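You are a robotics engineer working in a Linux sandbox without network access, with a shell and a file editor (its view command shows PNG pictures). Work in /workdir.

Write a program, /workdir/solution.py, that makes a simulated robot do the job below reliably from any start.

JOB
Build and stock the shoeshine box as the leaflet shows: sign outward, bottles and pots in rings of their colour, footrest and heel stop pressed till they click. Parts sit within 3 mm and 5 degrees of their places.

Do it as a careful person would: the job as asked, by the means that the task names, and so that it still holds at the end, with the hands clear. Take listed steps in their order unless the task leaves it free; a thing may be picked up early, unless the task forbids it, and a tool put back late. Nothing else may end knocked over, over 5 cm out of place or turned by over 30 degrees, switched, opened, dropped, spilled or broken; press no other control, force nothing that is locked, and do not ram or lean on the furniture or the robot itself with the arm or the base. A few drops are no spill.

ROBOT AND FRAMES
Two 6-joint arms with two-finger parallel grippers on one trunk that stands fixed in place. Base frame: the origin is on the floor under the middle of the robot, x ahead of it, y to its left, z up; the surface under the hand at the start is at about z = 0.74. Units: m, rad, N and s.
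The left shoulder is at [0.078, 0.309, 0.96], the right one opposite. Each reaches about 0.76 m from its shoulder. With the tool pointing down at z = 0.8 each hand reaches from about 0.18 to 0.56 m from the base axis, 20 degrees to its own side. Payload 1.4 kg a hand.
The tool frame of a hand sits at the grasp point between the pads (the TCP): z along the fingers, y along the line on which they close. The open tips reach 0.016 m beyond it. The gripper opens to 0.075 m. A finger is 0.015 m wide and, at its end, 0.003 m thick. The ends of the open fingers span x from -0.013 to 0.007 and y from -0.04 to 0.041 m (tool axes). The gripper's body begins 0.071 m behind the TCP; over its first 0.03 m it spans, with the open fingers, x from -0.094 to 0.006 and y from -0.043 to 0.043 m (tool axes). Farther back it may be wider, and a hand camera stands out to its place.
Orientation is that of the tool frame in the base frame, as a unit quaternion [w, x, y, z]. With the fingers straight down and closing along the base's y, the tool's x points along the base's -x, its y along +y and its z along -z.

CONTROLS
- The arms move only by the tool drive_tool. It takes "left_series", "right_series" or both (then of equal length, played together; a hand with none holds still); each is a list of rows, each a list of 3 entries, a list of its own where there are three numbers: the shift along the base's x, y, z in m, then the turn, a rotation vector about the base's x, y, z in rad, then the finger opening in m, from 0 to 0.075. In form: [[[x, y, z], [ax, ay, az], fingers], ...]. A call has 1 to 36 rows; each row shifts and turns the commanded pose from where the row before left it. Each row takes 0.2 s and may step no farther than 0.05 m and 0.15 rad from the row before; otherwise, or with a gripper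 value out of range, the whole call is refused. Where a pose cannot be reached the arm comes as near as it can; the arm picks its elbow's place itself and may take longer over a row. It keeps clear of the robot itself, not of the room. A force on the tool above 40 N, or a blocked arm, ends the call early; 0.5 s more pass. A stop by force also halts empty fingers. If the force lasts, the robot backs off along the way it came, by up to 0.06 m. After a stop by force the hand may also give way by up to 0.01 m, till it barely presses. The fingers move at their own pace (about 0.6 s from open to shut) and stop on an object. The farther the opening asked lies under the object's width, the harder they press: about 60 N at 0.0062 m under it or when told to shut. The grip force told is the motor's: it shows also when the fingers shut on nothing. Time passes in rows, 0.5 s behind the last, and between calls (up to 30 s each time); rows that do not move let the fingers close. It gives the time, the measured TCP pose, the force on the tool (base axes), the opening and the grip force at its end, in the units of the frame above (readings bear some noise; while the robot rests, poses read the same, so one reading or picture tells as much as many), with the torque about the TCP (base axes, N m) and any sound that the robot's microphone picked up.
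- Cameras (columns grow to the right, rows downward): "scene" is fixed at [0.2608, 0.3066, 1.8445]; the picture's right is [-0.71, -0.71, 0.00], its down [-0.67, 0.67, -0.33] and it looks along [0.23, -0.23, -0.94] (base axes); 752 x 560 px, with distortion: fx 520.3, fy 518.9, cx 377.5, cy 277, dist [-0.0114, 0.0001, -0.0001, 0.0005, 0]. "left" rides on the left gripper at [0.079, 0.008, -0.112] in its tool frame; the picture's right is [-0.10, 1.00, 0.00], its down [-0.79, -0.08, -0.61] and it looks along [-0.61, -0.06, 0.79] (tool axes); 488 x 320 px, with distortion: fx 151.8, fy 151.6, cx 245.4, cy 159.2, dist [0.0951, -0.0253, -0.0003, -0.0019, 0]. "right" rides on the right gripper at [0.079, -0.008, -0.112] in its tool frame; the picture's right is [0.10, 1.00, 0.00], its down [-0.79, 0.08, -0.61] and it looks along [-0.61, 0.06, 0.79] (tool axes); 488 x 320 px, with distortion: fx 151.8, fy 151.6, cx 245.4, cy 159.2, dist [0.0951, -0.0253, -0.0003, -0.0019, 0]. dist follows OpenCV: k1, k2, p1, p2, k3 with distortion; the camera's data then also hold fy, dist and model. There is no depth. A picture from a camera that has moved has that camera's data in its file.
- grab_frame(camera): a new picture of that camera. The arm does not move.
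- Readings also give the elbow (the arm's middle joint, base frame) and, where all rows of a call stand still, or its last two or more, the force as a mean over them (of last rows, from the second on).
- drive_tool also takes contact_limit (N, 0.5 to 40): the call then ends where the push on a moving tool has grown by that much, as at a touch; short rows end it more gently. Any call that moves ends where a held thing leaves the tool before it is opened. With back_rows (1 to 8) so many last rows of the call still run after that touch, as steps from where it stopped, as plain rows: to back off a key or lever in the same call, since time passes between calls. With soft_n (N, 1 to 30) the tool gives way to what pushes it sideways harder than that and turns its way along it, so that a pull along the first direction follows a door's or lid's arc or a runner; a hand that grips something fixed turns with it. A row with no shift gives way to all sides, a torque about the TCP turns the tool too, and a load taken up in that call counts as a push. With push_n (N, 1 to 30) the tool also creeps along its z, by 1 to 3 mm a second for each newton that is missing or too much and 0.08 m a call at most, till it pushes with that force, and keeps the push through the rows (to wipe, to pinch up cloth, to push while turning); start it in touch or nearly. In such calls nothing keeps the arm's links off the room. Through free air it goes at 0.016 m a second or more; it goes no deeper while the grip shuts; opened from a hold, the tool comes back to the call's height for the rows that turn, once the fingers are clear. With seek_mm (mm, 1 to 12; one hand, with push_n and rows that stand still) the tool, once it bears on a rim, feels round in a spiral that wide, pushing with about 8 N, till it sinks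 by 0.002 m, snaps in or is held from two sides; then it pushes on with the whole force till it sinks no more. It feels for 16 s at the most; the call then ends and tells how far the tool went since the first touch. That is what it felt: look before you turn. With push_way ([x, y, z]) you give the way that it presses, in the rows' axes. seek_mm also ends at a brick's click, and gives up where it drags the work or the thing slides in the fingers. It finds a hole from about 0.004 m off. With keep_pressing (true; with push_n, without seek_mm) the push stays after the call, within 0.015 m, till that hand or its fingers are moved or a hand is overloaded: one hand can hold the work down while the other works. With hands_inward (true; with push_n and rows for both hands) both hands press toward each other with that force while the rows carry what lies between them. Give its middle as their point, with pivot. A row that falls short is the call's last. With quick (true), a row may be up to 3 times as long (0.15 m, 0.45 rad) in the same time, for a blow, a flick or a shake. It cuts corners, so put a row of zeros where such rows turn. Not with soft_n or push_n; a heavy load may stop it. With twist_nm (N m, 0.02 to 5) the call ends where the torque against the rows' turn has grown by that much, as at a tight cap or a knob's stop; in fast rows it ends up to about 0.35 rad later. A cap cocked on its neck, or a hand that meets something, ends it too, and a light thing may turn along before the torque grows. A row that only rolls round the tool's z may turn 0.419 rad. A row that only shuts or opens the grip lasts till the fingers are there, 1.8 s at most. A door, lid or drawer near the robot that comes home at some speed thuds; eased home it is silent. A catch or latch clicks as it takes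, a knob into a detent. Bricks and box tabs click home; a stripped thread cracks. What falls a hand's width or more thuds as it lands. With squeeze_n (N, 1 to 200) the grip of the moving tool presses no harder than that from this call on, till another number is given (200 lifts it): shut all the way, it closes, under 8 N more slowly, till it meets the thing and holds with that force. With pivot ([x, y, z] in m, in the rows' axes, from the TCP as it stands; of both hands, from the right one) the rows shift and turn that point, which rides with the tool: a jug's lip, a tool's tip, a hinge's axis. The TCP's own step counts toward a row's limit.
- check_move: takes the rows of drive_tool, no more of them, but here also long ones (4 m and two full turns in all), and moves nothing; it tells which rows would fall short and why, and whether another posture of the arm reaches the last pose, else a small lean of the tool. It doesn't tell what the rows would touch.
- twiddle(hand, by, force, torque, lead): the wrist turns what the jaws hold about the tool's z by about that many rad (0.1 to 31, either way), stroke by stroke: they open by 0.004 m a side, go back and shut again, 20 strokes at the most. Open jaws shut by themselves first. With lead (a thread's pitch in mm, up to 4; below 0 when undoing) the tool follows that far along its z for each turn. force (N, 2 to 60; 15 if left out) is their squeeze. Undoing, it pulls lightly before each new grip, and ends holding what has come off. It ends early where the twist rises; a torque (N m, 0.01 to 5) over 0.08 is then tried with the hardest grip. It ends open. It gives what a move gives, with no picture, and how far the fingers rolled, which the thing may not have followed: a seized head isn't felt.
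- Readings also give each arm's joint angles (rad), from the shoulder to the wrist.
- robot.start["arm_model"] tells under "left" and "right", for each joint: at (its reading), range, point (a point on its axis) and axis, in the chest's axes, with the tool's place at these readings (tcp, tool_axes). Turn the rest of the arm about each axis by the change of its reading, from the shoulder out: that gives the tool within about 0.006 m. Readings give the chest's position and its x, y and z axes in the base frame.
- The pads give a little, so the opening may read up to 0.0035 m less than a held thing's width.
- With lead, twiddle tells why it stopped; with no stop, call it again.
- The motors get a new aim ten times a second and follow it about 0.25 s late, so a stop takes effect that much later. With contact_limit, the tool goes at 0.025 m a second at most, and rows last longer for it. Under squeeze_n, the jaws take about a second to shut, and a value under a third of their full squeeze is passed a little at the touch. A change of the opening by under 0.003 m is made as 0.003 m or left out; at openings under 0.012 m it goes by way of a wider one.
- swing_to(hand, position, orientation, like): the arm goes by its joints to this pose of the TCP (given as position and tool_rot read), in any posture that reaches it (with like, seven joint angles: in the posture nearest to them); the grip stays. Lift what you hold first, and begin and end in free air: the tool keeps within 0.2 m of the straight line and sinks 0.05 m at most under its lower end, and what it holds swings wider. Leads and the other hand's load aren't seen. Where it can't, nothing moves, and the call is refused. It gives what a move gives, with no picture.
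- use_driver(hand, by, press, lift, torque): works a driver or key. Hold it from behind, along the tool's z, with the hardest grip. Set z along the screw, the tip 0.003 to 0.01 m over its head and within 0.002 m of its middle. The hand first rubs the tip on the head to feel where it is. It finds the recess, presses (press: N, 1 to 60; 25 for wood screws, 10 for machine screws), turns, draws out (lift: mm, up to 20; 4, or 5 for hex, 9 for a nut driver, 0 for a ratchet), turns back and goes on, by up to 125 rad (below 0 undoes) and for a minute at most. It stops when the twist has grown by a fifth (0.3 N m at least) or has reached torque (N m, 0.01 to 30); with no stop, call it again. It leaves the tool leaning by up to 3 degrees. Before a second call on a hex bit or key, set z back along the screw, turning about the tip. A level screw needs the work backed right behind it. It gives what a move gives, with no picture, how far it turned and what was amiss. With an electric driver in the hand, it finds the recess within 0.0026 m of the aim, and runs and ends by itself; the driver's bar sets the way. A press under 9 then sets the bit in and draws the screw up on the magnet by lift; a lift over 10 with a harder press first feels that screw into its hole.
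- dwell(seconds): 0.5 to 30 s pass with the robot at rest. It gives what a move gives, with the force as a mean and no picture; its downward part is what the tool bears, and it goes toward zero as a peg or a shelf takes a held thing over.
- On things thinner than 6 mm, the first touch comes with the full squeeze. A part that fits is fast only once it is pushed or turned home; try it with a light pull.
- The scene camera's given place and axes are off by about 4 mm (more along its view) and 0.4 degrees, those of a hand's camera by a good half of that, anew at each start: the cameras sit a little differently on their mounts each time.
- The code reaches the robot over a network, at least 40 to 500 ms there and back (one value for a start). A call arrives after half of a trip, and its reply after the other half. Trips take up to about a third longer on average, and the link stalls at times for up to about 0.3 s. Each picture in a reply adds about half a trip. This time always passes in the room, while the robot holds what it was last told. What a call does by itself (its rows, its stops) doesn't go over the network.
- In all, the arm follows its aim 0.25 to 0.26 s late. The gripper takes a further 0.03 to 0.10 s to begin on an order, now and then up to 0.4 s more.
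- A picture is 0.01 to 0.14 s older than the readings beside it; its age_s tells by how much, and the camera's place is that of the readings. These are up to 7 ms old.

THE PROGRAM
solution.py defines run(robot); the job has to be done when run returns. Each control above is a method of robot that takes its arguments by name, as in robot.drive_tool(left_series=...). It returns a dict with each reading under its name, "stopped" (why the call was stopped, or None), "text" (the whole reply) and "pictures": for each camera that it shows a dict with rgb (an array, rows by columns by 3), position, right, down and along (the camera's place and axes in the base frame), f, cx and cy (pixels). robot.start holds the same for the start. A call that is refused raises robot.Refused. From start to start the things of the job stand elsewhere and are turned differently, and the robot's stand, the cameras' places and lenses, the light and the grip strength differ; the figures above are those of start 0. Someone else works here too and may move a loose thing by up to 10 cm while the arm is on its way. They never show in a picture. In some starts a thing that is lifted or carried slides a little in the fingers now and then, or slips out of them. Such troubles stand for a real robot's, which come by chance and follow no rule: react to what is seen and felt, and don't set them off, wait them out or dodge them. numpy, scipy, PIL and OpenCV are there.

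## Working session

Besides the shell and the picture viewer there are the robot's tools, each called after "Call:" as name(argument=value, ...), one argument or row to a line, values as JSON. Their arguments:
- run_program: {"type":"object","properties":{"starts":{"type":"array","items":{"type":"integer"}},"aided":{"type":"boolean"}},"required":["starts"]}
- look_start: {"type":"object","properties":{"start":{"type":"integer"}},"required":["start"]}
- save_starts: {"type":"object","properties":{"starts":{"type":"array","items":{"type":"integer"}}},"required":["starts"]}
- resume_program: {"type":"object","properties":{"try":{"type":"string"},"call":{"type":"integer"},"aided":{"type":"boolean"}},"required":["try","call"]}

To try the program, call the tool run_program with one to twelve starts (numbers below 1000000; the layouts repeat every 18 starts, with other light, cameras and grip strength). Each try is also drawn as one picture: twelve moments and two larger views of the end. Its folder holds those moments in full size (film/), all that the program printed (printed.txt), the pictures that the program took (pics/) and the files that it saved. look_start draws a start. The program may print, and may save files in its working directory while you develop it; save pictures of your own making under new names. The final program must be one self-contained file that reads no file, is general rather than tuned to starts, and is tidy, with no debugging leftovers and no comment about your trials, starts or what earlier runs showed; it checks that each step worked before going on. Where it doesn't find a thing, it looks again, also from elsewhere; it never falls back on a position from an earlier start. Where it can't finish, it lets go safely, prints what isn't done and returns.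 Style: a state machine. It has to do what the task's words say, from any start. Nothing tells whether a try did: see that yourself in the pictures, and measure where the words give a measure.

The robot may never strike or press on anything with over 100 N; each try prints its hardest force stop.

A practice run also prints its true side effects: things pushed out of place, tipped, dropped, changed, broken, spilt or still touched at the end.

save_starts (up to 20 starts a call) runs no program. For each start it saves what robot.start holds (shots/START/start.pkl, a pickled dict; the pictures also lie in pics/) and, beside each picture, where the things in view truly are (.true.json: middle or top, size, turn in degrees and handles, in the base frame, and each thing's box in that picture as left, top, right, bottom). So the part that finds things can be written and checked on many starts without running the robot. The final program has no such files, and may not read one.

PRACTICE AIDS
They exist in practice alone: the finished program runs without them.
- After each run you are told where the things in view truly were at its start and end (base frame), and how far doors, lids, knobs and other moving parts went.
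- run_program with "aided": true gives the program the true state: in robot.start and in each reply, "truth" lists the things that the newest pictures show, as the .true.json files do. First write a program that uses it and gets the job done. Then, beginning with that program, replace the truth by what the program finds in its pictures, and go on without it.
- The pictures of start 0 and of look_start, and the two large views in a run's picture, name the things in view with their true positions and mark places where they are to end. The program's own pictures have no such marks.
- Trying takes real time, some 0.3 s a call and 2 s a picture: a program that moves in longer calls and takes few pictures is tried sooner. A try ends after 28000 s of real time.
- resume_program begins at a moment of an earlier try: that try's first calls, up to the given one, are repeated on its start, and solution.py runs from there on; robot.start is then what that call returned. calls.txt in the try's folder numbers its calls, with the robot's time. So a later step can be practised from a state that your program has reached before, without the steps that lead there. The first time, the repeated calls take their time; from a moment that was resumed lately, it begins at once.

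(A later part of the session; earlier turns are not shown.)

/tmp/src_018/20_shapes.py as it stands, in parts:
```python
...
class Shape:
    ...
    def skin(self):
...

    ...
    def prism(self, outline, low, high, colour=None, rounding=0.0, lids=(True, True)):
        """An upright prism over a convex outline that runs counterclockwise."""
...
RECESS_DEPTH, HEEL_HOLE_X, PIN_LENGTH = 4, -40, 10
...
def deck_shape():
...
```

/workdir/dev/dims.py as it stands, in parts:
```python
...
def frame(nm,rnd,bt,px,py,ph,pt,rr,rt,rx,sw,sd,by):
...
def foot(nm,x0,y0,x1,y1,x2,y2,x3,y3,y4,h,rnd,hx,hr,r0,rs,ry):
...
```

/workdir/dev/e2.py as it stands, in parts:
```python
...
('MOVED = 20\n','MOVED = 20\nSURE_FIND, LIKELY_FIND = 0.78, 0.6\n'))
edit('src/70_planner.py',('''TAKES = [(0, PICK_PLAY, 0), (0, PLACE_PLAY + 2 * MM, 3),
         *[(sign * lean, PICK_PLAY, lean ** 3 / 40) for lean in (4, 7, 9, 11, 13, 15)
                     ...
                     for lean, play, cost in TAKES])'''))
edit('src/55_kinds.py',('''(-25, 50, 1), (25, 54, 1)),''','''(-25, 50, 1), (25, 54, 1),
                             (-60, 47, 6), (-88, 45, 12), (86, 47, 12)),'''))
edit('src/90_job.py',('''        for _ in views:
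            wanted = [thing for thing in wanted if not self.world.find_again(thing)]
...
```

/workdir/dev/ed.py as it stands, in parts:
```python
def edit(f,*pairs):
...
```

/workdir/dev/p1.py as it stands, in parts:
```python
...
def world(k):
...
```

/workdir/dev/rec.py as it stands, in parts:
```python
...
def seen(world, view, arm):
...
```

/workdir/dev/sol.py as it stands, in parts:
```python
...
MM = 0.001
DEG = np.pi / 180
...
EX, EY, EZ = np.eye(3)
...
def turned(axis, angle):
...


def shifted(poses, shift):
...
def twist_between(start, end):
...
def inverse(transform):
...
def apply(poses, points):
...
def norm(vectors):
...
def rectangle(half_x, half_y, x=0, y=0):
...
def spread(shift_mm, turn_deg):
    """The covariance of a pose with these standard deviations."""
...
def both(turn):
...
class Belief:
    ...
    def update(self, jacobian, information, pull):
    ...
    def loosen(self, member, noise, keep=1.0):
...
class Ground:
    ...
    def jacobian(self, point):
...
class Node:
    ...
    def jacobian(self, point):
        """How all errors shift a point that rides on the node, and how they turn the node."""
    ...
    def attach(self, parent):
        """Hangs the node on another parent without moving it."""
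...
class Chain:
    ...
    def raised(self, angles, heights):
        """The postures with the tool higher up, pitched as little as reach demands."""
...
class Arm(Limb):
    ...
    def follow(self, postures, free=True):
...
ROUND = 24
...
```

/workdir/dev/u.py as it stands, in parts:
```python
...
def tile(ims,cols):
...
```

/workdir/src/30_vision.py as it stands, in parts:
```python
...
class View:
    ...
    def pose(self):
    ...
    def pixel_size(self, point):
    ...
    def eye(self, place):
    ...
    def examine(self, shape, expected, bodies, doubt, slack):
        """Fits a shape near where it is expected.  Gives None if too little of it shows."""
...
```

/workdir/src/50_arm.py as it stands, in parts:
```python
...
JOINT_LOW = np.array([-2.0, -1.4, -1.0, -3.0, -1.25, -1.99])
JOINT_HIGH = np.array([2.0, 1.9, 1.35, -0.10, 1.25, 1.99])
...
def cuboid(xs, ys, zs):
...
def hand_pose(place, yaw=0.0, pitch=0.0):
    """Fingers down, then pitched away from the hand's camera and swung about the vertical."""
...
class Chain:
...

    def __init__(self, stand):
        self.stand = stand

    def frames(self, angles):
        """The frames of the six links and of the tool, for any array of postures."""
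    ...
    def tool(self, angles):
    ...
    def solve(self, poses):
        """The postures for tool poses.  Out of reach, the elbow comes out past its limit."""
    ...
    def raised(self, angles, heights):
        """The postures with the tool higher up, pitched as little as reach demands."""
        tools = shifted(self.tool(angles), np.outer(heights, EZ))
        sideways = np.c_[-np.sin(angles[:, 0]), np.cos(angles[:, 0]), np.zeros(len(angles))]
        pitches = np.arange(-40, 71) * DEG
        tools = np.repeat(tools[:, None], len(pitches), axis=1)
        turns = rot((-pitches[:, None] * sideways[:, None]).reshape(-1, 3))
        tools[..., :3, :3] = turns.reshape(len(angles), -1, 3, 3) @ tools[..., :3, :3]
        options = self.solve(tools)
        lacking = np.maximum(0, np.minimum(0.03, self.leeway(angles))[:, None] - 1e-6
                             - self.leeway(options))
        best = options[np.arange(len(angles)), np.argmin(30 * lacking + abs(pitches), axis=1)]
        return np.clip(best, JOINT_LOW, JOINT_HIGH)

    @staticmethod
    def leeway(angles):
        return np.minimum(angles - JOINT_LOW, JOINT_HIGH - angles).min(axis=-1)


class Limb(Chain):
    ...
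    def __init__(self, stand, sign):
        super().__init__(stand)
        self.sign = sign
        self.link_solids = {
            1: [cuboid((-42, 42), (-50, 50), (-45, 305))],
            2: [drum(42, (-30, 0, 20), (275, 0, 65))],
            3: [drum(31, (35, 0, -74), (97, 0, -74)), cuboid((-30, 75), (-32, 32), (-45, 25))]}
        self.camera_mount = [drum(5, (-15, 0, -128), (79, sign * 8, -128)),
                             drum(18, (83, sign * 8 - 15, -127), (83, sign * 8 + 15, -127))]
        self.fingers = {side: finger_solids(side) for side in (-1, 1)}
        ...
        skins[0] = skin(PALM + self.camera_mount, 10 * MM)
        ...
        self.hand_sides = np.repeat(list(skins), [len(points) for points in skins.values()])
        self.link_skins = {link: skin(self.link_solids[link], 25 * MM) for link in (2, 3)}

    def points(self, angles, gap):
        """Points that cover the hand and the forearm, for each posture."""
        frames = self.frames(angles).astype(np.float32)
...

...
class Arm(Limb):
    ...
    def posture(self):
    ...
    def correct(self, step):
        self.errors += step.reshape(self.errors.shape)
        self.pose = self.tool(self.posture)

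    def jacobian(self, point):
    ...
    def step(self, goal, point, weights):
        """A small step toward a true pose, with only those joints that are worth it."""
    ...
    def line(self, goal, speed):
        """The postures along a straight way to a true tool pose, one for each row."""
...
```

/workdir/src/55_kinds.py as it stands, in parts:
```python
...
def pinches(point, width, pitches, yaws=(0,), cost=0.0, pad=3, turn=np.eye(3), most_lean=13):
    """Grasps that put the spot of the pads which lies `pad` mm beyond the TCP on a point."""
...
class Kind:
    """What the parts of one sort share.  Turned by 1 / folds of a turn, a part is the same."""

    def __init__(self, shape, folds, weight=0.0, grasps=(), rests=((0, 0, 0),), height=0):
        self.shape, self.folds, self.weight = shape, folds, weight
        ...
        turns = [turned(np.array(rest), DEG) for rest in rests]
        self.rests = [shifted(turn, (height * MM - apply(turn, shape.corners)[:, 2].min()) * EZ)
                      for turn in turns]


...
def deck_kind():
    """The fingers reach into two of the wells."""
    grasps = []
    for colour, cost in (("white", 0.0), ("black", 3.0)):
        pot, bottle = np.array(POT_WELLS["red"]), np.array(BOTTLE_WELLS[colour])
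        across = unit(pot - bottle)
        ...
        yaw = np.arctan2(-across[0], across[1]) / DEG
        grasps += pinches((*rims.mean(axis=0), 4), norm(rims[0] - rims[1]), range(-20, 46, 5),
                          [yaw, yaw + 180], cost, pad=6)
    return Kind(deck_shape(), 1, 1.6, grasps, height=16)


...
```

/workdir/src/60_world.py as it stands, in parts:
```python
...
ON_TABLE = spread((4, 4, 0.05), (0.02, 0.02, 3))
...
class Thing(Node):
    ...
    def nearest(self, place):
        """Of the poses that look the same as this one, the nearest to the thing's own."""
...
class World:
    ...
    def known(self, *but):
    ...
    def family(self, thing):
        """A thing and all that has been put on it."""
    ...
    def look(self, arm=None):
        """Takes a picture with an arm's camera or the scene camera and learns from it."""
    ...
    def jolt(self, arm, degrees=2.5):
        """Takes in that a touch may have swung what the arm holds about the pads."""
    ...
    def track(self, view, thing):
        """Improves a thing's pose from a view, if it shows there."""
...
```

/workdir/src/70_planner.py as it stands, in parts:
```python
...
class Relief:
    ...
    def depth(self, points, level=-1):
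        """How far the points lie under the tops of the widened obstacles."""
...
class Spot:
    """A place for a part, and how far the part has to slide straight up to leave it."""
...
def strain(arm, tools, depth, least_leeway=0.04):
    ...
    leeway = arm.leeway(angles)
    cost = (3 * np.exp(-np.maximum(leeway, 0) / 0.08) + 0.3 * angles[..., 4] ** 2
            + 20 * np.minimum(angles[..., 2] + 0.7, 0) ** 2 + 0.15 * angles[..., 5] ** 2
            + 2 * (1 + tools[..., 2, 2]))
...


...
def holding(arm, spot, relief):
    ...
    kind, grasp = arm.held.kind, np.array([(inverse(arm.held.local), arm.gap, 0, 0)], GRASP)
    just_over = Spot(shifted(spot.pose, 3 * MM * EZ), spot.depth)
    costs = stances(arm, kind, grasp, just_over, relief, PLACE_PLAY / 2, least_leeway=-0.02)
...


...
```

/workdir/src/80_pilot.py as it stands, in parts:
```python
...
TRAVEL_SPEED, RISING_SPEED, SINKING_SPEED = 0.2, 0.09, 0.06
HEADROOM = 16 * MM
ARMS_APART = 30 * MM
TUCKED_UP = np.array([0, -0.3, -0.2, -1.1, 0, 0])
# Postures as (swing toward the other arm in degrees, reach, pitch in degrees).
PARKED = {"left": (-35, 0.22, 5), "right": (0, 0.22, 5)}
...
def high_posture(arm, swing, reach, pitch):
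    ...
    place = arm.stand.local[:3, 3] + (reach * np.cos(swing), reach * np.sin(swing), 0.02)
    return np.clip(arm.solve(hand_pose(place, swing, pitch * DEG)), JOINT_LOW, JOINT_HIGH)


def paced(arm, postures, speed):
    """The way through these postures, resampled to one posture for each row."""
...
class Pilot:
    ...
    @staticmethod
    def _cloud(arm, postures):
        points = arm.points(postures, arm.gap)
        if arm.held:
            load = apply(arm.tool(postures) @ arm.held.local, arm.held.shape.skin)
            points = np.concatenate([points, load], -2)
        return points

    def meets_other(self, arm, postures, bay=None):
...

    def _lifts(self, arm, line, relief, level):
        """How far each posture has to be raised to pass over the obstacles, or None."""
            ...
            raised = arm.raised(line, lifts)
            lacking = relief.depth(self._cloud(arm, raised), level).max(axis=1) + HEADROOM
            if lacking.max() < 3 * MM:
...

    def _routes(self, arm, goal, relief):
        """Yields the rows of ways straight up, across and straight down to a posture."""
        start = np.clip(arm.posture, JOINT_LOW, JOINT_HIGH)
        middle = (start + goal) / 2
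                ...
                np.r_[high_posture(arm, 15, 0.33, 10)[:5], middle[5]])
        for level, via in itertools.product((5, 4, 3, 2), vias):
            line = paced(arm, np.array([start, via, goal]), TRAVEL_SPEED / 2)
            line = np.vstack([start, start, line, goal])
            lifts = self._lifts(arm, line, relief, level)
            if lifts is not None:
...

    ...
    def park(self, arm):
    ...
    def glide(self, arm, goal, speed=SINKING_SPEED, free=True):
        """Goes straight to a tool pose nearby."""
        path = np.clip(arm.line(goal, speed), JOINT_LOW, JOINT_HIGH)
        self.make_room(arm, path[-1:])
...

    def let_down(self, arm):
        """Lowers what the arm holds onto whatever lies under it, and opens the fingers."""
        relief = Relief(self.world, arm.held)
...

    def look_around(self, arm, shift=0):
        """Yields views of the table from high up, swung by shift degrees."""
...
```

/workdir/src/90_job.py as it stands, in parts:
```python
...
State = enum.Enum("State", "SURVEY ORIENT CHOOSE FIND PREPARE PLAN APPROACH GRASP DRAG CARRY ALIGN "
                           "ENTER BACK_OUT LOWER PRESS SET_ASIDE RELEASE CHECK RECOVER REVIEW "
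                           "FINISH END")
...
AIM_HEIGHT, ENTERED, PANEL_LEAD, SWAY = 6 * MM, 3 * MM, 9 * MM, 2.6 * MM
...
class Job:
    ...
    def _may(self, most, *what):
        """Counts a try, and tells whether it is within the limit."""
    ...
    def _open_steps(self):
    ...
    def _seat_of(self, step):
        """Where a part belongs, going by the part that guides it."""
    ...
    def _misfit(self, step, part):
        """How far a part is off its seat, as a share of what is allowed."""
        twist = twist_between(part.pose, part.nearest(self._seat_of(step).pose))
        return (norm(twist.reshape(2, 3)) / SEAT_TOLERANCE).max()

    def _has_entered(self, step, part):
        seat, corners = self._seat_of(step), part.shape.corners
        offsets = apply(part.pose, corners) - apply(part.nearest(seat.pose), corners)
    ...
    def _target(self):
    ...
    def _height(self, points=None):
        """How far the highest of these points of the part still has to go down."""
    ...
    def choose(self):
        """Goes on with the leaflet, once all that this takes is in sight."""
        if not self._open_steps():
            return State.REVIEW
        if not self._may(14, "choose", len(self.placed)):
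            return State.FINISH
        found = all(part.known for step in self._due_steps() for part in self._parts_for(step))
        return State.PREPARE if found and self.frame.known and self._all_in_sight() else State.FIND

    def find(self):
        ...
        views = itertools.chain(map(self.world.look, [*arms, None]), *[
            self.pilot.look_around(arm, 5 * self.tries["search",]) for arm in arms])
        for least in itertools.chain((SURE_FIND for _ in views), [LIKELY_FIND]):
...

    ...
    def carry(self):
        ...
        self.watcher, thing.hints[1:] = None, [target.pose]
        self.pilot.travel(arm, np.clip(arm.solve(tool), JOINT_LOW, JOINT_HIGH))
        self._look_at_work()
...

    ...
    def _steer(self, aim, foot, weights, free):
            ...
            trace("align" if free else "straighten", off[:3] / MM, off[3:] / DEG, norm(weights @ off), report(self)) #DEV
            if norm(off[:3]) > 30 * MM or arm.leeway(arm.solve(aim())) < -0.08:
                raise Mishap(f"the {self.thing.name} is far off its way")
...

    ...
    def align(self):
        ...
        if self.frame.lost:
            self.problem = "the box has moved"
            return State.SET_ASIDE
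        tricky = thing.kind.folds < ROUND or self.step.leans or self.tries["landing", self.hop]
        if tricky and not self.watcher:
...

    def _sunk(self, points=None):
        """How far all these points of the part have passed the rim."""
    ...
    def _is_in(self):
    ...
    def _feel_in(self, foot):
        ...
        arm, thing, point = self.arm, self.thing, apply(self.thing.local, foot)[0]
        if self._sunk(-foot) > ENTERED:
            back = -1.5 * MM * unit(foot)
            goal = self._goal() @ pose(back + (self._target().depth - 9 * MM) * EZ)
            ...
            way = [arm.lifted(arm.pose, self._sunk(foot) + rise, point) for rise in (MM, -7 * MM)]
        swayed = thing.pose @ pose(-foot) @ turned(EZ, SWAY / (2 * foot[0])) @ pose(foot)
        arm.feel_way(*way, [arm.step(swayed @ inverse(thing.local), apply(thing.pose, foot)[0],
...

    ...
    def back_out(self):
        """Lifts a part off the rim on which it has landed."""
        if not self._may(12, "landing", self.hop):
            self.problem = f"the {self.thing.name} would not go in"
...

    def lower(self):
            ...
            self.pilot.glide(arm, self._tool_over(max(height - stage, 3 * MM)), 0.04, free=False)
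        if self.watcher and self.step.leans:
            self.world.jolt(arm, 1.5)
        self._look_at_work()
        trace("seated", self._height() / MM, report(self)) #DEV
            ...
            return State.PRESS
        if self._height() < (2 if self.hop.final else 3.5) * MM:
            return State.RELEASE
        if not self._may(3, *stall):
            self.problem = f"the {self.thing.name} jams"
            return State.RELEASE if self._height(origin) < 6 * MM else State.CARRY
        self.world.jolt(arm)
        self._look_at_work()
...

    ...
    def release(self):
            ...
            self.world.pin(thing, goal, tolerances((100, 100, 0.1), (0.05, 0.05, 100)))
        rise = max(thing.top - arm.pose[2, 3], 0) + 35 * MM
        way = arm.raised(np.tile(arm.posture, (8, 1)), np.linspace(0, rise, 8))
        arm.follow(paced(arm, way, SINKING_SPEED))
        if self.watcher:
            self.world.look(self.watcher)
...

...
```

```bash
cd /workdir && cat src/60_world.py; cat dev/ed.py dev/mock.sh dev/lim.py build.sh
```

```text
# ------------------------------------------------------------------------------- world

TABLE_AXES = (np.arange(0.15, 1.0, 0.005), np.arange(-0.75, 0.85, 0.005))
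TABLE_POINTS = grid(*TABLE_AXES, [TABLE_Z])
ON_TABLE = spread((4, 4, 0.05), (0.02, 0.02, 3))
IN_HAND = spread((3, 0.2, 3), (0.3, 5, 0.7))
IN_SEAT, ANY_WAY = spread(0.3, 0.3), spread(3, 3)
KEPT_VIEWS = 13
MOVED = 20
SURE_FIND, LIKELY_FIND = 0.78, 0.6


class Thing(Node):
    """A part or a fixture.  It hangs on the ground, on an arm or on the box."""

    def __init__(self, name, kind, ground):
        super().__init__(ground, np.eye(4), np.zeros((6, 6)))
        self.name, self.kind, self.shape = name, kind, kind.shape
        self.known = self.seated = False
        self.misses = 0
        self.last_seen = 0
        self.home = self.pose
        self.hints = []

    @property
    def lost(self):
        return self.misses >= 2

    @property
    def middle(self):
        return apply(self.pose, self.shape.middle)[0]

    @property
    def top(self):
        return apply(self.pose, self.shape.corners)[:, 2].max()

    def tipped(self, degrees):
        """The pose after a tilt about the thing's x axis, over the edge on which it then rests."""
        poses = np.array([self.pose, self.pose @ turned(EX, degrees * DEG)])
        before, after = apply(poses, self.shape.corners)[..., 2].min(axis=1)
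        return shifted(poses[1], (before - after) * EZ)

    def nearest(self, place):
        """Of the poses that look the same as this one, the nearest to the thing's own."""
        turn, fold = inverse(place) @ self.pose, 2 * np.pi / self.kind.folds
        yaw = np.arctan2(turn[1, 0] - turn[0, 1], turn[0, 0] + turn[1, 1])
        return place @ turned(EZ, yaw if self.kind.folds == ROUND else round(yaw / fold) * fold)

    @property
    def slack(self):
        """How the thing may move on its parent if something pushes it."""
        on_box = IN_SEAT if self.seated else ANY_WAY
        return {Ground: ON_TABLE, Arm: IN_HAND, Thing: on_box}[type(self.parent)]


class World:
    """All that is known of the places of the arms and the things."""

    def __init__(self, robot):
        self.robot, self.belief = robot, Belief()
        self.ground = Ground(self.belief)
        self.arms = [Arm(robot, side, self.ground) for side in ("left", "right")]
        self.scene_camera = Node(self.ground, camera_pose(robot.start["pictures"]["scene"]),
                                 spread(6, 0.4))
        mounts = [self.scene_camera] + [node for arm in self.arms
                                        for node in (arm.stand, arm.camera)]
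        self.mounts = {node: (node.local, self.belief.covariance[node.slot, node.slot].copy())
                       for node in mounts}
        self.viewpoints = itertools.cycle([Node(self.ground, np.eye(4), ANY_WAY)
                                           for _ in range(KEPT_VIEWS)])
        self.views = collections.deque(maxlen=KEPT_VIEWS)
        self.greys = {}
        self.view_count = 0
        self.table = np.array([(axis[0], axis[-1]) for axis in TABLE_AXES]).T
        self.things = {name: Thing(name, kind, self.ground) for name, kind in catalogue().items()}

    def known(self, *but):
        return [thing for thing in self.things.values() if thing.known and thing not in but]

    def family(self, thing):
        """A thing and all that has been put on it."""
        return [thing] + [other for other in self.known() if other.parent is thing]

    def bodies(self, *but):
        return [(thing.shape.solids, thing.pose) for thing in self.known(*but)]

    def look(self, arm=None):
        """Takes a picture with an arm's camera or the scene camera and learns from it."""
        name = arm.side if arm else "scene"
        newest = max((each.reply for each in self.arms), key=lambda reply: reply["time_s"])
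        for each in self.arms:
            if each.reply is not newest:
                each.note(newest)
        view = self._add_view(self.robot.grab_frame(camera=name)["pictures"][name], arm)
        for each in self.arms:
            if each.held:
                self.belief.loosen(each.held, IN_HAND / 30 ** 2)
        for thing in self.known(self.things["leaflet"], self.things["battens"]):
            self.track(view, thing)
            fit = view.fits[thing]
            if fit and fit.good:
                thing.misses, thing.last_seen = 0, view.number
            elif fit and fit.shown > 0.5 and thing.parent is self.ground:
                thing.misses += thing.name not in ("rack", "block")
        seen(self, view, arm) #DEV
        return view

    def wait(self, seconds):
        reply = self.robot.dwell(seconds=seconds)
        for arm in self.arms:
            arm.note(reply)

    def confirm(self, arm, thing):
        """Takes a look, and tells whether the thing is still where it is thought to be."""
        fit = self.look(arm).fits[thing]
        if fit and not fit.good:
            thing.misses += 2
        return not thing.lost

    def find_again(self, thing, least=SURE_FIND):
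        """Searches the views that were taken since a thing was last seen."""
        views = [view for view in self.views if view.number > thing.last_seen]
        return thing.known and not thing.lost or bool(views) and self.search(thing, views, least)

    def forget(self):
        """Starts afresh, with nothing known of the things or of the arms' errors."""
        self.views.clear()
        for thing in self.things.values():
            thing.known = False
        for node, (local, doubt) in self.mounts.items():
            node.reset(node.parent, node.parent.pose @ local, doubt)
        for arm in self.arms:
            self.belief.loosen(arm, np.diag(ERROR_SPREADS.ravel() ** 2), keep=0.0)
            arm.correct(USUAL_ERRORS - arm.errors)

    def agreement(self):
        """The share of the sightings in the kept views that bear the belief out."""
        return np.mean([True] + [fit.good and not fit.moved for view in self.views
                                 for fit in view.fits.values() if fit])

    def turn_round(self, thing):
        thing.local = thing.local @ turned(EZ, np.pi)

    def pin(self, thing, place, weights):
        """Takes in that a thing has to lie at this place on its parent."""
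        information = weights.T @ weights
        self.belief.update(thing.against(thing.parent), information,
                           information @ twist_between(thing.pose, place))

    def take(self, arm, thing, tool, lean):
        """Hangs a thing on the arm whose fingers have just shut on it and squared it up."""
        resting, thing.local = thing.pose, inverse(thing.parent.pose) @ thing.tipped(lean)
        self.belief.loosen(thing, spread((1.5, 1.5, 0.3), 1.5 + 0.3 * abs(lean)))
        off = twist_between(thing.pose @ tool, arm.pose)
        axes = both(arm.pose[:3, :3].T)[[1, 3, 5]]
        information = np.diag([0.4 * MM, 0.25 * DEG, 0.6 * DEG] ** np.array(-2.0))
        pads = arm.pose[:3, 3]
        self.belief.update(axes @ (thing.jacobian(pads) - arm.jacobian(pads)), information,
                           information @ axes @ off)
        if not lean:
            self.look(arm)
        thing.hints = [resting]
        thing.attach(arm)
        self.belief.loosen(thing, spread(0.3, (0.2, 0.7, 0.5)))
        arm.held = thing

    def jolt(self, arm, degrees=2.5):
        """Takes in that a touch may have swung what the arm holds about the pads."""
        arm.held.shake(arm.pose[:3, 3], spread(0, degrees * EY))

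    def leave(self, arm, parent):
        thing, arm.held = arm.held, None
        thing.attach(parent)
        thing.shake(thing.middle, spread((0.7, 0.7, 1.5), 1.5))

    def write_off(self, thing):
        thing.known, thing.seated, thing.misses = False, False, 0

    def lose(self, arm):
        thing = arm.held
        self.leave(arm, self.ground)
        self.write_off(thing)
        thing.last_seen = self.view_count

    def _add_view(self, picture, arm):
        camera, viewpoint = arm.camera if arm else self.scene_camera, next(self.viewpoints)
        second_order = np.trace(self.belief.doubt(camera.against(self.ground))[3:, 3:])
        viewpoint.reset(camera, camera.pose, spread(300 * second_order, second_order / 2 / DEG))
        viewpoint.attach(self.ground)
        self.view_count += 1
        view = View(picture, viewpoint, self.view_count)
        view.riders = [(solids, inverse(camera.pose) @ place) for each in self.arms
                       for solids, place in each.bodies(with_camera=each is not arm)]
        pixels = grid(*[np.arange(4, size, 6) for size in view.size])
        spots = view.on_level(pixels, TABLE_Z)[:, :2]
        bare = ((spots > (0.24, -0.46)) & (spots < (0.68, 0.6))).all(axis=1)
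        bare &= ~view.at(view.cover(view.robot_bodies + self.bodies(), 3), pixels)
        self.greys[arm] = view.balance(pixels[bare], self.greys.get(arm))
        self.views.append(view)
        return view

    def track(self, view, thing):
        """Improves a thing's pose from a view, if it shows there."""
        shape, pixel = thing.shape, view.pixel_size(thing.middle)
        jacobian = thing.against(view.viewpoint)
        doubt = self.belief.doubt(jacobian) + spread(0.05, 0.02)
        axes = both(thing.parent.pose[:3, :3])
        slack = axes @ thing.slack @ axes.T
        fit = view.fits[thing] = view.examine(shape, thing.pose, self.bodies(thing), doubt, slack)
        if fit:
            # Over the box, glossy parts take on the colour of its wood.
            fit.tinted = thing.parent is not self.ground
        if not (fit and fit.good):
            return
        ray = unit(thing.middle - view.pose[:3, 3])
        floor = spread(0.1 + 0.15 * pixel / MM, 0.15 * pixel / shape.radius / DEG)
        floor[:3, :3] += np.outer(ray, ray) * (0.3 * pixel ** 2 * view.focal[0] / shape.radius) ** 2
        damping = np.linalg.inv(np.eye(6) + fit.information @ (floor + 0.005 * doubt))
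        information, pull = damping @ fit.information, damping @ fit.pull
        gains = [pull @ np.linalg.solve(information + np.linalg.inv(prior), pull)
                 for prior in (doubt, doubt + slack)]
        fit.gain = gains[1] - gains[0] #DEV
        fit.moved = gains[1] - gains[0] > MOVED
        if not fit.sure and (gains[0] > 16 or np.trace(doubt[:3, :3]) > (2 * pixel) ** 2):
            return
        if fit.moved:
            self.belief.loosen(thing, thing.slack)
        self.belief.update(jacobian, information, pull)

    @staticmethod
    def _votes(sights, colour, height):
        """For each spot over the table, how many views show the colour and how many see it."""
        total, count = 0.0, 0
        for view, taken in sights:
            pixels = view.project(TABLE_POINTS + height * EZ)
            open_to_see = view.contains(pixels) & ~view.at(taken, pixels)
            total = total + open_to_see * view.at(view.like(colour), pixels)
            count = count + open_to_see
        return np.reshape([total, count], [2, *map(len, TABLE_AXES)])

    def over_table(self, points, border=0.0):
        flat = points[..., :2]
        return ((flat > self.table[0] + border) & (flat < self.table[1] - border)).all(axis=-1)

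    def find_table(self):
        """The table top reaches as far as the views show it grey."""
        total, count = self._votes(self._sights(None, self.views), TABLE, 0)
        votes = np.clip(total - 0.4 * count, -1, 1)
        for _, axis in itertools.product(range(2), (1, 0)):
            across = TABLE_AXES[1 - axis]
            inside = (across > self.table[0, 1 - axis]) & (across < self.table[1, 1 - axis])
            running = np.cumsum(votes.compress(inside, 1 - axis).sum(axis=1 - axis))
            gains = np.triu(running - running[:, None])
            ends = np.unravel_index(np.argmax(gains), gains.shape)
            self.table[:, axis] = TABLE_AXES[axis][list(ends)]

    def _likely_spots(self, sights, shape, rest, count):
        """The spots over the table that show most of the shape's main colour."""
        colour = np.argmax(np.bincount(shape.patches["colour"], shape.patches["area"]))
        own = apply(rest, shape.patches["point"][shape.patches["colour"] == colour])
        total, seen = self._votes(sights, colour, np.quantile(own[:, 2], 0.6))
        heat = total / (seen + 0.4) * self.over_table(TABLE_POINTS).reshape(total.shape)
        width = 0.3 * np.ptp(own[:, :2], axis=0).min() / 0.005
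        heat = (cv2.GaussianBlur(heat, (0, 0), width)
                - 0.6 * cv2.GaussianBlur(heat, (0, 0), 3 * width)).ravel()
        for _ in range(count):
            spot = TABLE_POINTS[np.argmax(heat)]
            heat[norm(TABLE_POINTS - spot) < 0.8 * shape.radius] = -1
            yield spot

    def _candidates(self, kind, rest, sights):
        """Scored poses in which a thing of this kind may rest on the table."""
        shape = kind.shape
        middle = apply(rest, shape.middle)[0]
        narrow, wide = np.sort(np.ptp(apply(rest, shape.corners)[:, :2], axis=0))
        folds = kind.folds if rest[2, 2] > 0.99 else 1
        angle = np.clip(0.7 * narrow / wide, 0.17, 0.3) * (folds < ROUND)
        starts = [turned(EZ, yaw) @ shifted(rest, -middle * (1, 1, 0))
                  for yaw in np.arange(0, 2 * np.pi / folds, angle or 1)]
        step = 0.004 + 0.04 * wide
        for spot in self._likely_spots(sights, shape, rest, 4):
            centre = spot + middle[2] * EZ
            clear = [(view, taken) for view, taken in sights
                     if view.contains(view.project(centre), 8)
                     and not view.at(taken, view.project(centre))]
            clear = sorted(clear, key=lambda sight: sight[0].pixel_size(centre))[:4]
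            if not clear:
                continue
            place = best_place(clear, shape, shifted(starts, spot),
                               grid(*[np.arange(-4, 5) * step] * 2, [0]))[1]
            score, place = climb(clear, shape, place, step / 2, angle / 2)
            yield score, place
            if folds == 1:
                centre = apply(place, shape.middle)[0]
                yield score, pose(centre) @ turned(EZ, np.pi) @ pose(-centre) @ place

    def _sights(self, thing, views):
        return [(view, view.cover(view.robot_bodies + self.bodies(*self.family(thing)), 1))
                for view in views]

    def _merit(self, thing, place, views):
        """How well a pose is borne out by the nearest views, each taken by itself."""
        merits = []
        for view in sorted(views, key=lambda view: view.pixel_size(place[:3, 3])):
            doubt = self.belief.doubt(view.viewpoint.jacobian(place[:3, 3])) + spread(0.2, 0.1)
            fit = view.examine(thing.shape, place, self.bodies(thing), doubt, ON_TABLE)
            merits += [(fit.merit * fit.shown, fit.shown)] if fit else []
            if len(merits) == 5:
                break
        total, weight = np.sum([(0, 0.1), *merits], axis=0)
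        return total / weight

    def search(self, thing, views, least=LIKELY_FIND):
        """Looks for a thing where it was headed and all over the table; tells if it was found."""
        sights, found = self._sights(thing, views), [(0.0, None)]
        found += [(self._merit(thing, place, views) + 0.1, place) for place in thing.hints]
        for rank, rest in enumerate(thing.kind.rests):
            found += [(self._merit(thing, place, views) + 0.3 * score - 0.15 * bool(rank), place)
                      for score, place in self._candidates(thing.kind, rest, sights)
                      if score > 0.25]
            merit, place = max(found, key=lambda each: each[0])
            if merit > 0.85:
                break
        if merit < least:
            return False
        thing.scores = [merit]+sorted([m for m,p in found[1:] if norm(twist_between(p,place)*(1,1,1,.02,.02,.02*(thing.kind.folds==1)))>0.02])[::-1] #DEV
        unsure = max(np.trace(self.belief.doubt(view.viewpoint.jacobian(place[:3, 3])[:3]))
                     for view in views) ** 0.5 / MM + 4
        if thing.name == "frame" and thing.last_seen:
            place = thing.nearest(place)
        thing.reset(self.ground, place, spread((unsure, unsure, 0.2), (0.1, 0.1, 6)))
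        thing.known, thing.misses, thing.last_seen = True, 0, self.view_count
        trace("found", thing.name, thing.scores[:2], place[:3, 3], place[2, 2]) #DEV
        for view in sorted(views, key=lambda view: view.pixel_size(thing.middle)):
            self.track(view, thing)
        thing.home = thing.pose
        return True

    def find_leaflet(self):
        """The leaflet leans somewhere at the back and faces the robot."""
        leaflet = self.things["leaflet"]
        sights = self._sights(leaflet, self.views)
        starts = [pose((0.7, 0.1, TABLE_Z)) @ turned(EZ, yaw * DEG) @ leaflet.kind.rests[0]
                  for yaw in range(-110, -69, 10)]
        shifts = grid(np.arange(-0.14, 0.15, 0.02), np.arange(-0.4, 0.41, 0.04), [0])
        place = best_place(sights, leaflet.shape, starts, shifts)[1]
        for _ in range(3):
            place = climb(sights, leaflet.shape, place, 0.01, 5 * DEG)[1]
        leaflet.reset(self.ground, place, ANY_WAY)
        leaflet.known = True

    def evidence(self, thing, points, normal, colour):
        """How much these points on a face of a thing show a colour, and in how many pixels."""
        total, pixels = 0.0, 1e-6
        area = np.prod(np.sort(np.ptp(points, axis=0))[1:])
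        world_points = apply(thing.pose, points)
        for view in self.views:
            facing = max(0, unit(view.eye(thing.pose) - points.mean(axis=0)) @ normal - 0.15)
            seen = view.shows(points, thing.shape, thing.pose,
                              view.robot_bodies + self.bodies(thing))
            weight = seen * facing * area / len(points) / view.pixel_size(world_points) ** 2
            total += weight @ view.at(view.like(COLOUR_NAMES.index(colour)),
                                      view.project(world_points))
            pixels += weight.sum()
        return total / pixels, pixels

    def _put_beside(self, name, other, offset):
        thing = self.things[name]
        thing.reset(other, other.pose @ pose(np.array(offset) * MM), spread((1, 1, 0.3), 0.4))
        thing.attach(self.ground)
        thing.known = True

    def _unpack_rack(self):
        """Tells the sign panel by its lettering, and takes the panels one by one from here on."""
        rack = self.things["full rack"]
        lettering = grid(np.linspace(-60, 60, 25), [-43], np.linspace(20, 38, 4)) * MM
        this_side, other_side = (self.evidence(rack, lettering * (1, sign, 1), -sign * EY, "sign")
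                                 for sign in (1, -1))
        if (other_side[0] - 0.2) * other_side[1] > (this_side[0] - 0.2) * this_side[1]:
            self.turn_round(rack)
        rack.ev=this_side,other_side #DEV
        for name, offset in {"rack": (0, 0, 0), **RACK_SLOTS}.items():
            self._put_beside(name, rack, offset)
        rack.known = False

    def find_all(self):
        """Looks in the kept views for all that is not known, and tells what is still missing."""
        things, views = self.things, list(self.views)
        for name, thing in things.items():
            if thing.known or name in ("battens", "rack", *RACK_SLOTS):
                continue
            if name == "leaflet":
                self.find_leaflet()
                self.find_table()
            elif name == "full rack":
                if not things["rack"].known and self.search(thing, views):
                    self._unpack_rack()
            elif self.search(thing, views) and name == "deck":
                self._put_beside("battens", thing, (0, 0, -16))
        return [name for name in ("frame", *(step.name for step in STEPS))
                if not things[name].known]
def edit(f,*pairs):
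    f='/workdir/'+f; s=open(f).read()
    for a,b in pairs:
        assert s.count(a)==1,(s.count(a),a)
        s=s.replace(a,b)
    open(f,'w').write(s)
def between(f,a,b,new):
    """replaces from the start of a up to (not including) b"""
    f='/workdir/'+f; s=open(f).read(); i=s.index(a); j=s.index(b,i+1) if b else len(s); open(f,'w').write(s[:i]+new+s[j:])
export OMP_NUM_THREADS=1 OPENBLAS_NUM_THREADS=1; cd /workdir; ./build.sh dev/rec.py dev/lim.py; cd dev; (python p1.py $(seq 0 8) > /tmp/a.txt 2>&1 &  python p1.py $(seq 9 17) > /tmp/b.txt 2>&1; wait); cat /tmp/a.txt /tmp/b.txt
_T['limit']=2000
#!/bin/bash
# usage: build.sh [dev tail files]   (no argument: the final program, lines marked #DEV stripped)
cd /workdir
(cat src/*.py; echo "trace = seen = cheat = report = lambda *a: None") > dev/sol.py
if [ -n "$1" ]; then cat src/*.py "$@" > solution.py; else cat src/*.py | grep -v '#DEV' > solution.py; fi
```

```bash
cd /workdir && cp -r src /tmp/src_032 && cd dev && python - <<'EOF'
from ed import *
edit('src/80_pilot.py',
('''HEADROOM = 16 * MM
''','''HEADROOM = 16 * MM
# Room to keep on the way, the most first, as (level of the relief, swing of the load in the pads).
BERTHS = [(5, 15 * DEG), (4, 10 * DEG), (3, 5 * DEG), (2, 0.0)]
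'''),
('''    def _cloud(arm, postures):
        points = arm.points(postures, arm.gap)
        if arm.held:
            load = apply(arm.tool(postures) @ arm.held.local, arm.held.shape.skin)
            points = np.concatenate([points, load], -2)
        return points
''','''    def _cloud(arm, postures, swing=0.0):
        """Points that cover the arm and its load, each as low as a swing may bring it."""
        points = arm.points(postures, arm.gap)
        if arm.held:
            tools, load = arm.tool(postures), apply(arm.held.local, arm.held.shape.skin)
            dips = swing * abs(np.cross(EY, load) @ tools[..., 2, :3, None])
            points = np.concatenate([points, apply(tools, load) - dips * EZ], -2)
        return points
'''),
('def _lifts(self, arm, line, relief, level):','def _lifts(self, arm, line, relief, level, swing):'),
('relief.depth(self._cloud(arm, raised), level)','relief.depth(self._cloud(arm, raised, swing), level)'),
('for level, via in itertools.product((5, 4, 3, 2), vias):','for berth, via in itertools.product(BERTHS, vias):'),
('self._lifts(arm, line, relief, level)','self._lifts(arm, line, relief, *berth)'),
('return np.clip(arm.solve(hand_pose(place, swing, pitch * DEG)), JOINT_LOW, JOINT_HIGH)','return arm.limited(arm.solve(hand_pose(place, swing, pitch * DEG)))'),
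('np.clip(arm.posture, JOINT_LOW, JOINT_HIGH)','arm.limited(arm.posture)'),
('np.clip(arm.line(goal, speed), JOINT_LOW, JOINT_HIGH)','arm.limited(arm.line(goal, speed))'),
)
edit('src/50_arm.py',
('''    def __init__(self, stand):
        self.stand = stand
''','''    def __init__(self, stand):
        self.stand = stand
        self.low, self.high = JOINT_LOW, JOINT_HIGH
'''),
('''        best = options[np.arange(len(angles)), np.argmin(30 * lacking + abs(pitches), axis=1)]
        return np.clip(best, JOINT_LOW, JOINT_HIGH)

    @staticmethod
    def leeway(angles):
        return np.minimum(angles - JOINT_LOW, JOINT_HIGH - angles).min(axis=-1)
''','''        best = np.argmin(30 * lacking + abs(pitches), axis=1)
        return self.limited(options[np.arange(len(angles)), best])

    def leeway(self, angles):
        return np.minimum(angles - self.low, self.high - angles).min(axis=-1)

    def limited(self, angles):
        return np.clip(angles, self.low, self.high)
'''),
('''        self.errors += step.reshape(self.errors.shape)
''','''        self.errors += step.reshape(self.errors.shape)
        self.low, self.high = JOINT_LOW + self.errors[0], JOINT_HIGH + self.errors[0]
'''),
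('''            1: [cuboid((-42, 42), (-50, 50), (-45, 305))],''','''            1: [cuboid((-42, 42), (-50, 50), heights) for heights in ((-45, 150), (150, 305))],'''),
('''        self.link_skins = {link: skin(self.link_solids[link], 25 * MM) for link in (2, 3)}
''','''        self.link_skins = {link: skin(solids[link == 1:], 25 * MM)
                           for link, solids in self.link_solids.items()}
'''),
('"""Points that cover the hand and the forearm, for each posture."""','"""Points that cover the arm from above the elbow to the fingers, for each posture."""'),
)
edit('src/70_planner.py',
('''    cost = (3 * np.exp(-np.maximum(leeway, 0) / 0.08) + 0.3 * angles[..., 4] ** 2
''','''    cramp = np.exp(-np.maximum(leeway, 0) / 0.08)
    cost = (3 * cramp + 12 * bool(depth) * cramp ** 2 + 0.3 * angles[..., 4] ** 2
'''),
('just_over = Spot(shifted(spot.pose, 3 * MM * EZ), spot.depth)','just_over = Spot(shifted(spot.pose, (3 if spot.depth else 9) * MM * EZ), spot.depth)'),
)
edit('src/55_kinds.py',
('''    """What the parts of one sort share.  Turned by 1 / folds of a turn, a part is the same."""

    def __init__(self, shape, folds, weight=0.0, grasps=(), rests=((0, 0, 0),), height=0):''',
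'''    """What the parts of one sort share.  Turned by 1 / folds of a turn, a part is the same."""

    def __init__(self, shape, folds, weight=0.0, grasps=(), rests=((0, 0, 0),), supports=()):'''),
('''        self.rests = [shifted(turn, (height * MM - apply(turn, shape.corners)[:, 2].min()) * EZ)
                      for turn in turns]
''','''        self.rests = [shifted(turn, -apply(turn, shape.corners)[:, 2].min() * EZ) for turn in turns]
        self.perches = [shifted(self.rests[0], height * MM * EZ) for height in supports]
'''),
('''    """The fingers reach into two of the wells."""
    grasps = []
    for colour, cost in (("white", 0.0), ("black", 3.0)):
''','''    """The fingers reach into two of the wells.  Slanted, they bear on the rims most widely."""
    grasps = []
    for colour, pitch in itertools.product(("white", "black"), range(-20, 46, 5)):
'''),
('''        grasps += pinches((*rims.mean(axis=0), 4), norm(rims[0] - rims[1]), range(-20, 46, 5),
                          [yaw, yaw + 180], cost, pad=6)
    return Kind(deck_shape(), 1, 1.6, grasps, height=16)
''','''        cost = 1.5 * (colour == "black") + np.clip((abs(pitch - 25) - 5) / 3, 0, 6)
        for pad, extra in ((6, 0), (15.5, 9)):
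            grasps += pinches((*rims.mean(axis=0), 4), norm(rims[0] - rims[1]), [pitch],
                              [yaw, yaw + 180], cost + extra, pad)
    return Kind(deck_shape(), 1, 1.6, grasps, supports=[BATTEN_HEIGHT])
'''),
)
edit('src/60_world.py',
('''        if not lean:
            self.look(arm)
        thing.hints = [resting]
        thing.attach(arm)
        self.belief.loosen(thing, spread(0.3, (0.2, 0.7, 0.5)))
        arm.held = thing
''','''        thing.attach(arm)
        arm.held, thing.hints = thing, [resting]
        if not lean:
            self.look(arm)
        self.belief.loosen(thing, spread(0.3, (0.2, 0.7, 0.5)))
'''),
('enumerate(thing.kind.rests)','enumerate(thing.kind.perches + thing.kind.rests)'),
('(0, 0, -16)','(0, 0, -BATTEN_HEIGHT)'),
)
edit('src/90_job.py',
('np.clip(arm.solve(tool), JOINT_LOW, JOINT_HIGH)','arm.limited(arm.solve(tool))'),
('< -0.08:','< -0.05:'),
('self._may(12, "landing", self.hop)','self._may(8, "landing", self.hop)'),
)
EOF
grep -n "battens_shape" -A6 ../src/20_shapes.py; grep -n "^[A-Z_, ]* = " ../src/20_shapes.py; grep -n "class Fit" -A48 ../src/30_vision.py; grep -n JOINT_LOW ../src/*
```

```text
227:def battens_shape():
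228-    shape = Shape("oak", 4, 6)
229-    return shape.prism(rectangle(6, 60, -60), 0, 16).prism(rectangle(6, 60, 60), 0, 16)
230-
231-
232-def pot_shape(colour):
233-    return Shape(colour, 2, 5).lathe([(18.2, 0, None), (19.8, 2, None), (19.8, 11, "label"),
7:COLOURS = {
27:COLOUR_NAMES = list(COLOURS)
28:TABLE, PRINT = COLOUR_NAMES.index("table"), COLOUR_NAMES.index("print")
29:ANY_COLOUR = 15
31:EDGE = np.dtype([("point", float, 3), ("along", float, 3), ("normals", float, (2, 3)),
34:PATCH = np.dtype([("point", float, 3), ("normal", float, 3), ("colour", int), ("area", float)])
179:BASE_TOP, POST_TOP, DECK_TOP, ROD_TOP, ROD_X = 12, 54, 62, 142, 85
180:POT_WELLS = {"red": (0, 44), "black": (-62, 44), "brown": (62, 44)}
181:BOTTLE_WELLS = {"brown": (-82, -46), "black": (-36, -46), "white": (10, -46)}
182:DAUBER_WELLS = [(54, -46), (92, -46)]
183:RECESS_DEPTH, HEEL_HOLE_X, PIN_LENGTH = 4, -40, 10
184:RACK_SLOTS = {"sign panel": (0, -40, 4), "long panel": (0, 40, 4),
45:class Fit:
46-    """A pose found in a picture, what the picture tells of it, and how well it matches."""
47-
48-    pose: np.ndarray
49-    information: np.ndarray
50-    pull: np.ndarray
51-    support: float
52-    fill: float
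53-    spill: float
54-    shown: float
55-    moved: bool = False
56-    tinted: bool = False
57-
58-    @property
59-    def merit(self):
60-        return (self.support + self.fill - 0.7 * self.spill) / 2
61-
62-    @property
63-    def sure(self):
64-        return self.support > 0.7 and (self.fill > 0.5 or self.tinted)
65-
66-    @property
67-    def good(self):
68-        return self.sure or self.support > 0.45 and self.fill > 0.35
69-
70-
71-class View:
72-    """One picture, with the means to compare shapes with it."""
73-
74-    def __init__(self, picture, viewpoint, number):
75-        self.viewpoint, self.number = viewpoint, number
76-        self.rgb = picture["rgb"].astype(np.float32)
77-        self.size = np.array(self.rgb.shape[1::-1])
78-        self.focal = np.array([picture["f"], picture.get("fy", picture["f"])])
79-        self.centre = np.array([picture["cx"], picture["cy"]])
80-        self.distortion = np.array(picture.get("dist", np.zeros(5)), float)
81-        self.widest = 1.1 * (self._rays(grid(*zip((0, 0), self.size)))[:, :2] ** 2).sum(1).max()
82-        self.features = None
83-        self.likeness = {}
84-        self.riders = []
85-        self.fits = {}
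86-
87-    @property
88-    def pose(self):
89-        return self.viewpoint.local
90-
91-    @property
92-    def robot_bodies(self):
93-        return [(solids, self.pose @ local) for solids, local in self.riders]
../src/50_arm.py:10:JOINT_LOW = np.array([-2.0, -1.4, -1.0, -3.0, -1.25, -1.99])
../src/50_arm.py:64:        self.low, self.high = JOINT_LOW, JOINT_HIGH
../src/50_arm.py:217:        self.low, self.high = JOINT_LOW + self.errors[0], JOINT_HIGH + self.errors[0]
```

```bash
cd /workdir/dev && grep -c BERTHS ../src/80_pilot.py && python - <<'EOF'
from ed import *
edit('src/20_shapes.py',
('RECESS_DEPTH, HEEL_HOLE_X, PIN_LENGTH = 4, -40, 10','RECESS_DEPTH, HEEL_HOLE_X, PIN_LENGTH, BATTEN_HEIGHT = 4, -40, 10, 16'),
('''    return shape.prism(rectangle(6, 60, -60), 0, 16).prism(rectangle(6, 60, 60), 0, 16)
''','''    for x in (-60, 60):
        shape.prism(rectangle(6, 60, x), 0, BATTEN_HEIGHT)
    return shape
'''))
edit('src/30_vision.py',
('''        return self.sure or self.support > 0.45 and self.fill > 0.35
''','''        return self.sure or self.support > 0.45 and self.fill > 0.35

    @property
    def amiss(self):
        return not self.good and self.support < 0.55
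'''))
edit('src/60_world.py',
('''        for thing in self.known(self.things["leaflet"], self.things["battens"]):
            self.track(view, thing)
            fit = view.fits[thing]
            if fit and fit.good:
                thing.misses, thing.last_seen = 0, view.number
            elif fit and fit.shown > 0.5 and thing.parent is self.ground:
                thing.misses += thing.name not in ("rack", "block")
        seen(self, view, arm) #DEV
        return view
''','''        for thing in self.known(self.things["leaflet"], self.things["battens"]):
            self.track(view, thing)
        for thing in view.fits:
            self._count_miss(view, thing)
        seen(self, view, arm) #DEV
        return view

    def _count_miss(self, view, thing):
        """Notes whether a view bears out the place of a thing, with all that has been put on it."""
        fits = [fit for each in self.family(thing) if (fit := view.fits[each])]
        shown = sum(fit.shown for fit in fits if (fit.sure if thing.name == "frame" else fit.good))
        amiss = sum(fit.shown for fit in fits if fit.amiss)
        if shown > amiss:
            thing.misses, thing.last_seen = 0, view.number
        elif amiss > 0.5 and thing.parent is self.ground:
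            thing.misses += thing.name not in ("rack", "block")
'''),
('''        if fit and not fit.good:
            thing.misses += 2
''','''        if fit and fit.amiss:
            thing.misses += 2
'''),
('''        axes = both(thing.parent.pose[:3, :3])
        slack = axes @ thing.slack @ axes.T
''','''        mover = thing.parent if thing.seated and thing.name == "deck" else thing
        slack = jacobian[:, mover.slot] @ mover.slack @ jacobian[:, mover.slot].T
'''),
('self.belief.loosen(thing, thing.slack)','self.belief.loosen(mover, mover.slack)'),
('''        merits = []
        for view in sorted(views, key=lambda view: view.pixel_size(place[:3, 3])):
''','''        merits, family = [], self.family(thing)
        bodies = self.bodies(*family) + [(each.shape.solids, thing.nearest(place) @ each.local)
                                         for each in family[1:]]
        for view in sorted(views, key=lambda view: view.pixel_size(place[:3, 3])):
'''),
('view.examine(thing.shape, place, self.bodies(thing), doubt, ON_TABLE)','view.examine(thing.shape, place, bodies, doubt, ON_TABLE)'),
('''    def leave(self, arm, parent):
''','''    def slide(self, arm, box, mouth):
        """Takes in that a held part has slid through a mouth of the box, and has pushed it a bit."""
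        thing = arm.held
        self.belief.loosen(box, spread((1, 1, 0), (0, 0, 0.4)))
        if thing.kind.folds == ROUND:
            self.jolt(arm, 1.5)
            point = apply(thing.pose, apply(inverse(thing.pose), mouth) * EZ)[0]
            information = np.eye(2) / (0.8 * MM) ** 2
            self.belief.update((thing.jacobian(point) - box.jacobian(mouth))[:2], information,
                               information @ (mouth - point)[:2])

    def leave(self, arm, parent):
'''),
)
edit('src/90_job.py',
('''        twist = twist_between(part.pose, part.nearest(self._seat_of(step).pose))
''','''        twist = twist_between(part.pose, part.nearest(self._seat_of(step).pose))
        if "panel" in part.name:
            # Its ends are out of sight, in the slots that hold it lengthwise.
            twist[:3] = np.cross(twist[:3], part.pose[:3, 0])
'''),
('''        if not self._open_steps():
            return State.REVIEW
''','''        if not self._open_steps():
            return State.REVIEW
        if self.arm and self.arm.held:
            return State.CARRY if self.frame.known else State.SET_ASIDE
'''),
('''self.pilot.look_around(arm, 5 * self.tries["search",]) for arm in arms])''',
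 '''self.pilot.look_around(arm, 5 * self.tries["search",]) for arm in arms if not arm.held])'''),
('''            self.problem = "the box has moved"
            return State.SET_ASIDE
''','''            self.pilot.rise(arm, 60 * MM)
            self.pilot.park(arm)
            return State.FIND
'''),
('''        rise = max(thing.top - arm.pose[2, 3], 0) + 35 * MM
        way = arm.raised(np.tile(arm.posture, (8, 1)), np.linspace(0, rise, 8))
        arm.follow(paced(arm, way, SINKING_SPEED))
''','''        self.pilot.rise(arm, max(thing.top - arm.pose[2, 3], 0) + 35 * MM)
'''),
('''        if self._sunk(-foot) > ENTERED:
            back =''','''        sway = SWAY
        if self._sunk(-foot) > ENTERED:
            sway *= min(1 + self.tries["landing", self.hop] / 4, 2)
            back ='''),
('turned(EZ, SWAY / (2 * foot[0]))','turned(EZ, sway / (2 * foot[0]))'),
('''        if self.watcher and self.step.leans:
            self.world.jolt(arm, 1.5)
''','''        if self.hop.final and self._is_in():
            seat = self._target()
            self.world.slide(arm, self.frame, apply(seat.pose, seat.depth * EZ)[0])
'''),
('''        if self._height() < (2 if self.hop.final else 3.5) * MM:
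            return State.RELEASE
        if not self._may(3, *stall):
            self.problem = f"the {self.thing.name} jams"
            return State.RELEASE if self._height(origin) < 6 * MM else State.CARRY
''','''        down, nearly_down = np.array((2, 6) if self.hop.final else (3.5, 15)) * MM
        if self._height() < down:
            return State.RELEASE
        if not self._may(3 if self.hop.final else 2, *stall):
            self.problem = f"the {self.thing.name} jams"
            return State.RELEASE if self._height(origin) < nearly_down else State.CARRY
'''),
)
edit('src/80_pilot.py',
('''    def let_down(self, arm):
''','''    @staticmethod
    def rise(arm, height):
        way = arm.raised(np.tile(arm.posture, (8, 1)), np.linspace(0, height, 8))
        arm.follow(paced(arm, way, SINKING_SPEED))

    def let_down(self, arm):
'''))
EOF
echo "_T['limit']=2600" > lim.py; cat p1.py; timeout 560 bash mock.sh | cut -c1-260
```

```text
2
from u import *
import sol as S, os
def world(k):
    st=pickle.load(open(f'/workdir/shots/{k}/start.pkl','rb')); W=S.World(Stub(st))
    P,W.table=pickle.load(open(f'/workdir/dev/worlds/{k}.pkl','rb'))
    for n,p in P.items(): W.things[n].local=W.things[n].home=p; W.things[n].known=True
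    return W
def desc(h):
    t=h.thing; return ' %s%.0f@%.0f %.0f+%.0f'%(h.arm.side[0].upper(),np.degrees(np.arctan2(-h.tool[2,0],-h.tool[2,2])),h.tool[0,3]*1e3,t.dbg[2],t.dbg[3])+('/%.0f'%(h.width*1e3) if 'heel' in t.name else '')+(' lean%d'%h.lean if h.lean else '')
def mock(W):
    out=[]; T=W.things; F=T['frame']; sp=S.better_place(W,F,S.STEPS)
    if sp:
        h=S.plan_hop(W,F,sp); out.append('drag %s'%S.twist_between(F.pose,sp.pose)[[0,1,5]]+desc(h)); F.local=h.spot.pose
    for i,st in enumerate(S.STEPS):
        t=T[st.name]; coming=[(T[s.name].shape.solids,F.pose@s.seat) for s in S.STEPS[:i]]
        if S.norm(t.middle-F.middle)<0.25 and S.gets_hemmed_in(W,t,coming):
            h=S.plan_hop(W,t,S.Spot(F.pose@st.seat,st.depth*1e-3),0,coming); out.append('early '+st.name+(desc(h) if h else ' NONE'))
            if h: t.local=h.spot.pose
    done=[]
    for st in S.STEPS:
        goal=S.Spot(F.pose@st.seat,st.depth*1e-3); o=st.name[:3]+st.name[-1]
        for k in range(3):
            ts=[t for t in T.values() if t.kind is T[st.name].kind and t not in done]
            h=min(filter(None,[S.plan_hop(W,t,goal) for t in ts]),key=lambda h:h.cost,default=None); t=h.thing if h else ts[0]
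            if h is None: o+=' NONE %s %s'%(t.dbg[0].round(),t.dbg[1].round()); break
            o+=desc(h); t.local=h.spot.pose
            if h.spot is goal: break
        t.local=goal.pose; done.append(t)
        if (k or h is None or h.cost>THR) and not('heel' in st.name and k==1 and h and h.cost<4): out.append(o)
    return '|'.join(out)
THR=7
if __name__=='__main__':
    for k in (sys.argv[1:] or range(18)):
        W=world(k); t0=time.time(); print(k,mock(W),'%.0fs'%(time.time()-t0))
0 foot L-0@-25 4+5 lean-4 11s
1  16s
2 bruh L50@-22 4+4 lean-4 16s
3  12s
4 drag [-0.04  0.    0.  ] R-0@118 0+0 9s
5 early heel stop L115@-12 1+1/40|lonl L25@49 63+7 lean13|blat R40@-2 0+1 L20@-1 0+0 21s
6  12s
7  16s
8 end1 L-10@-28 1+8 14s
9 end1 L50@22 4+3 15s
10  17s
11 drag [-0.04  0.    0.17] R-0@118 0+0 15s
12 early heel stop R-50@-10 3+1/40 10s
13 early heel stop L159@-10 2+1/24|end1 L-0@0 0+0 L50@22 1+3 15s
14  14s
15 drag [-0.04  0.    0.17] L-0@118 0+0|early footrest L-10@1 2+1|end1 L-0@0 0+0 L50@22 1+3 22s
16 end1 L30@-1 1+0 R-0@27 1+1 15s
17  16s
```

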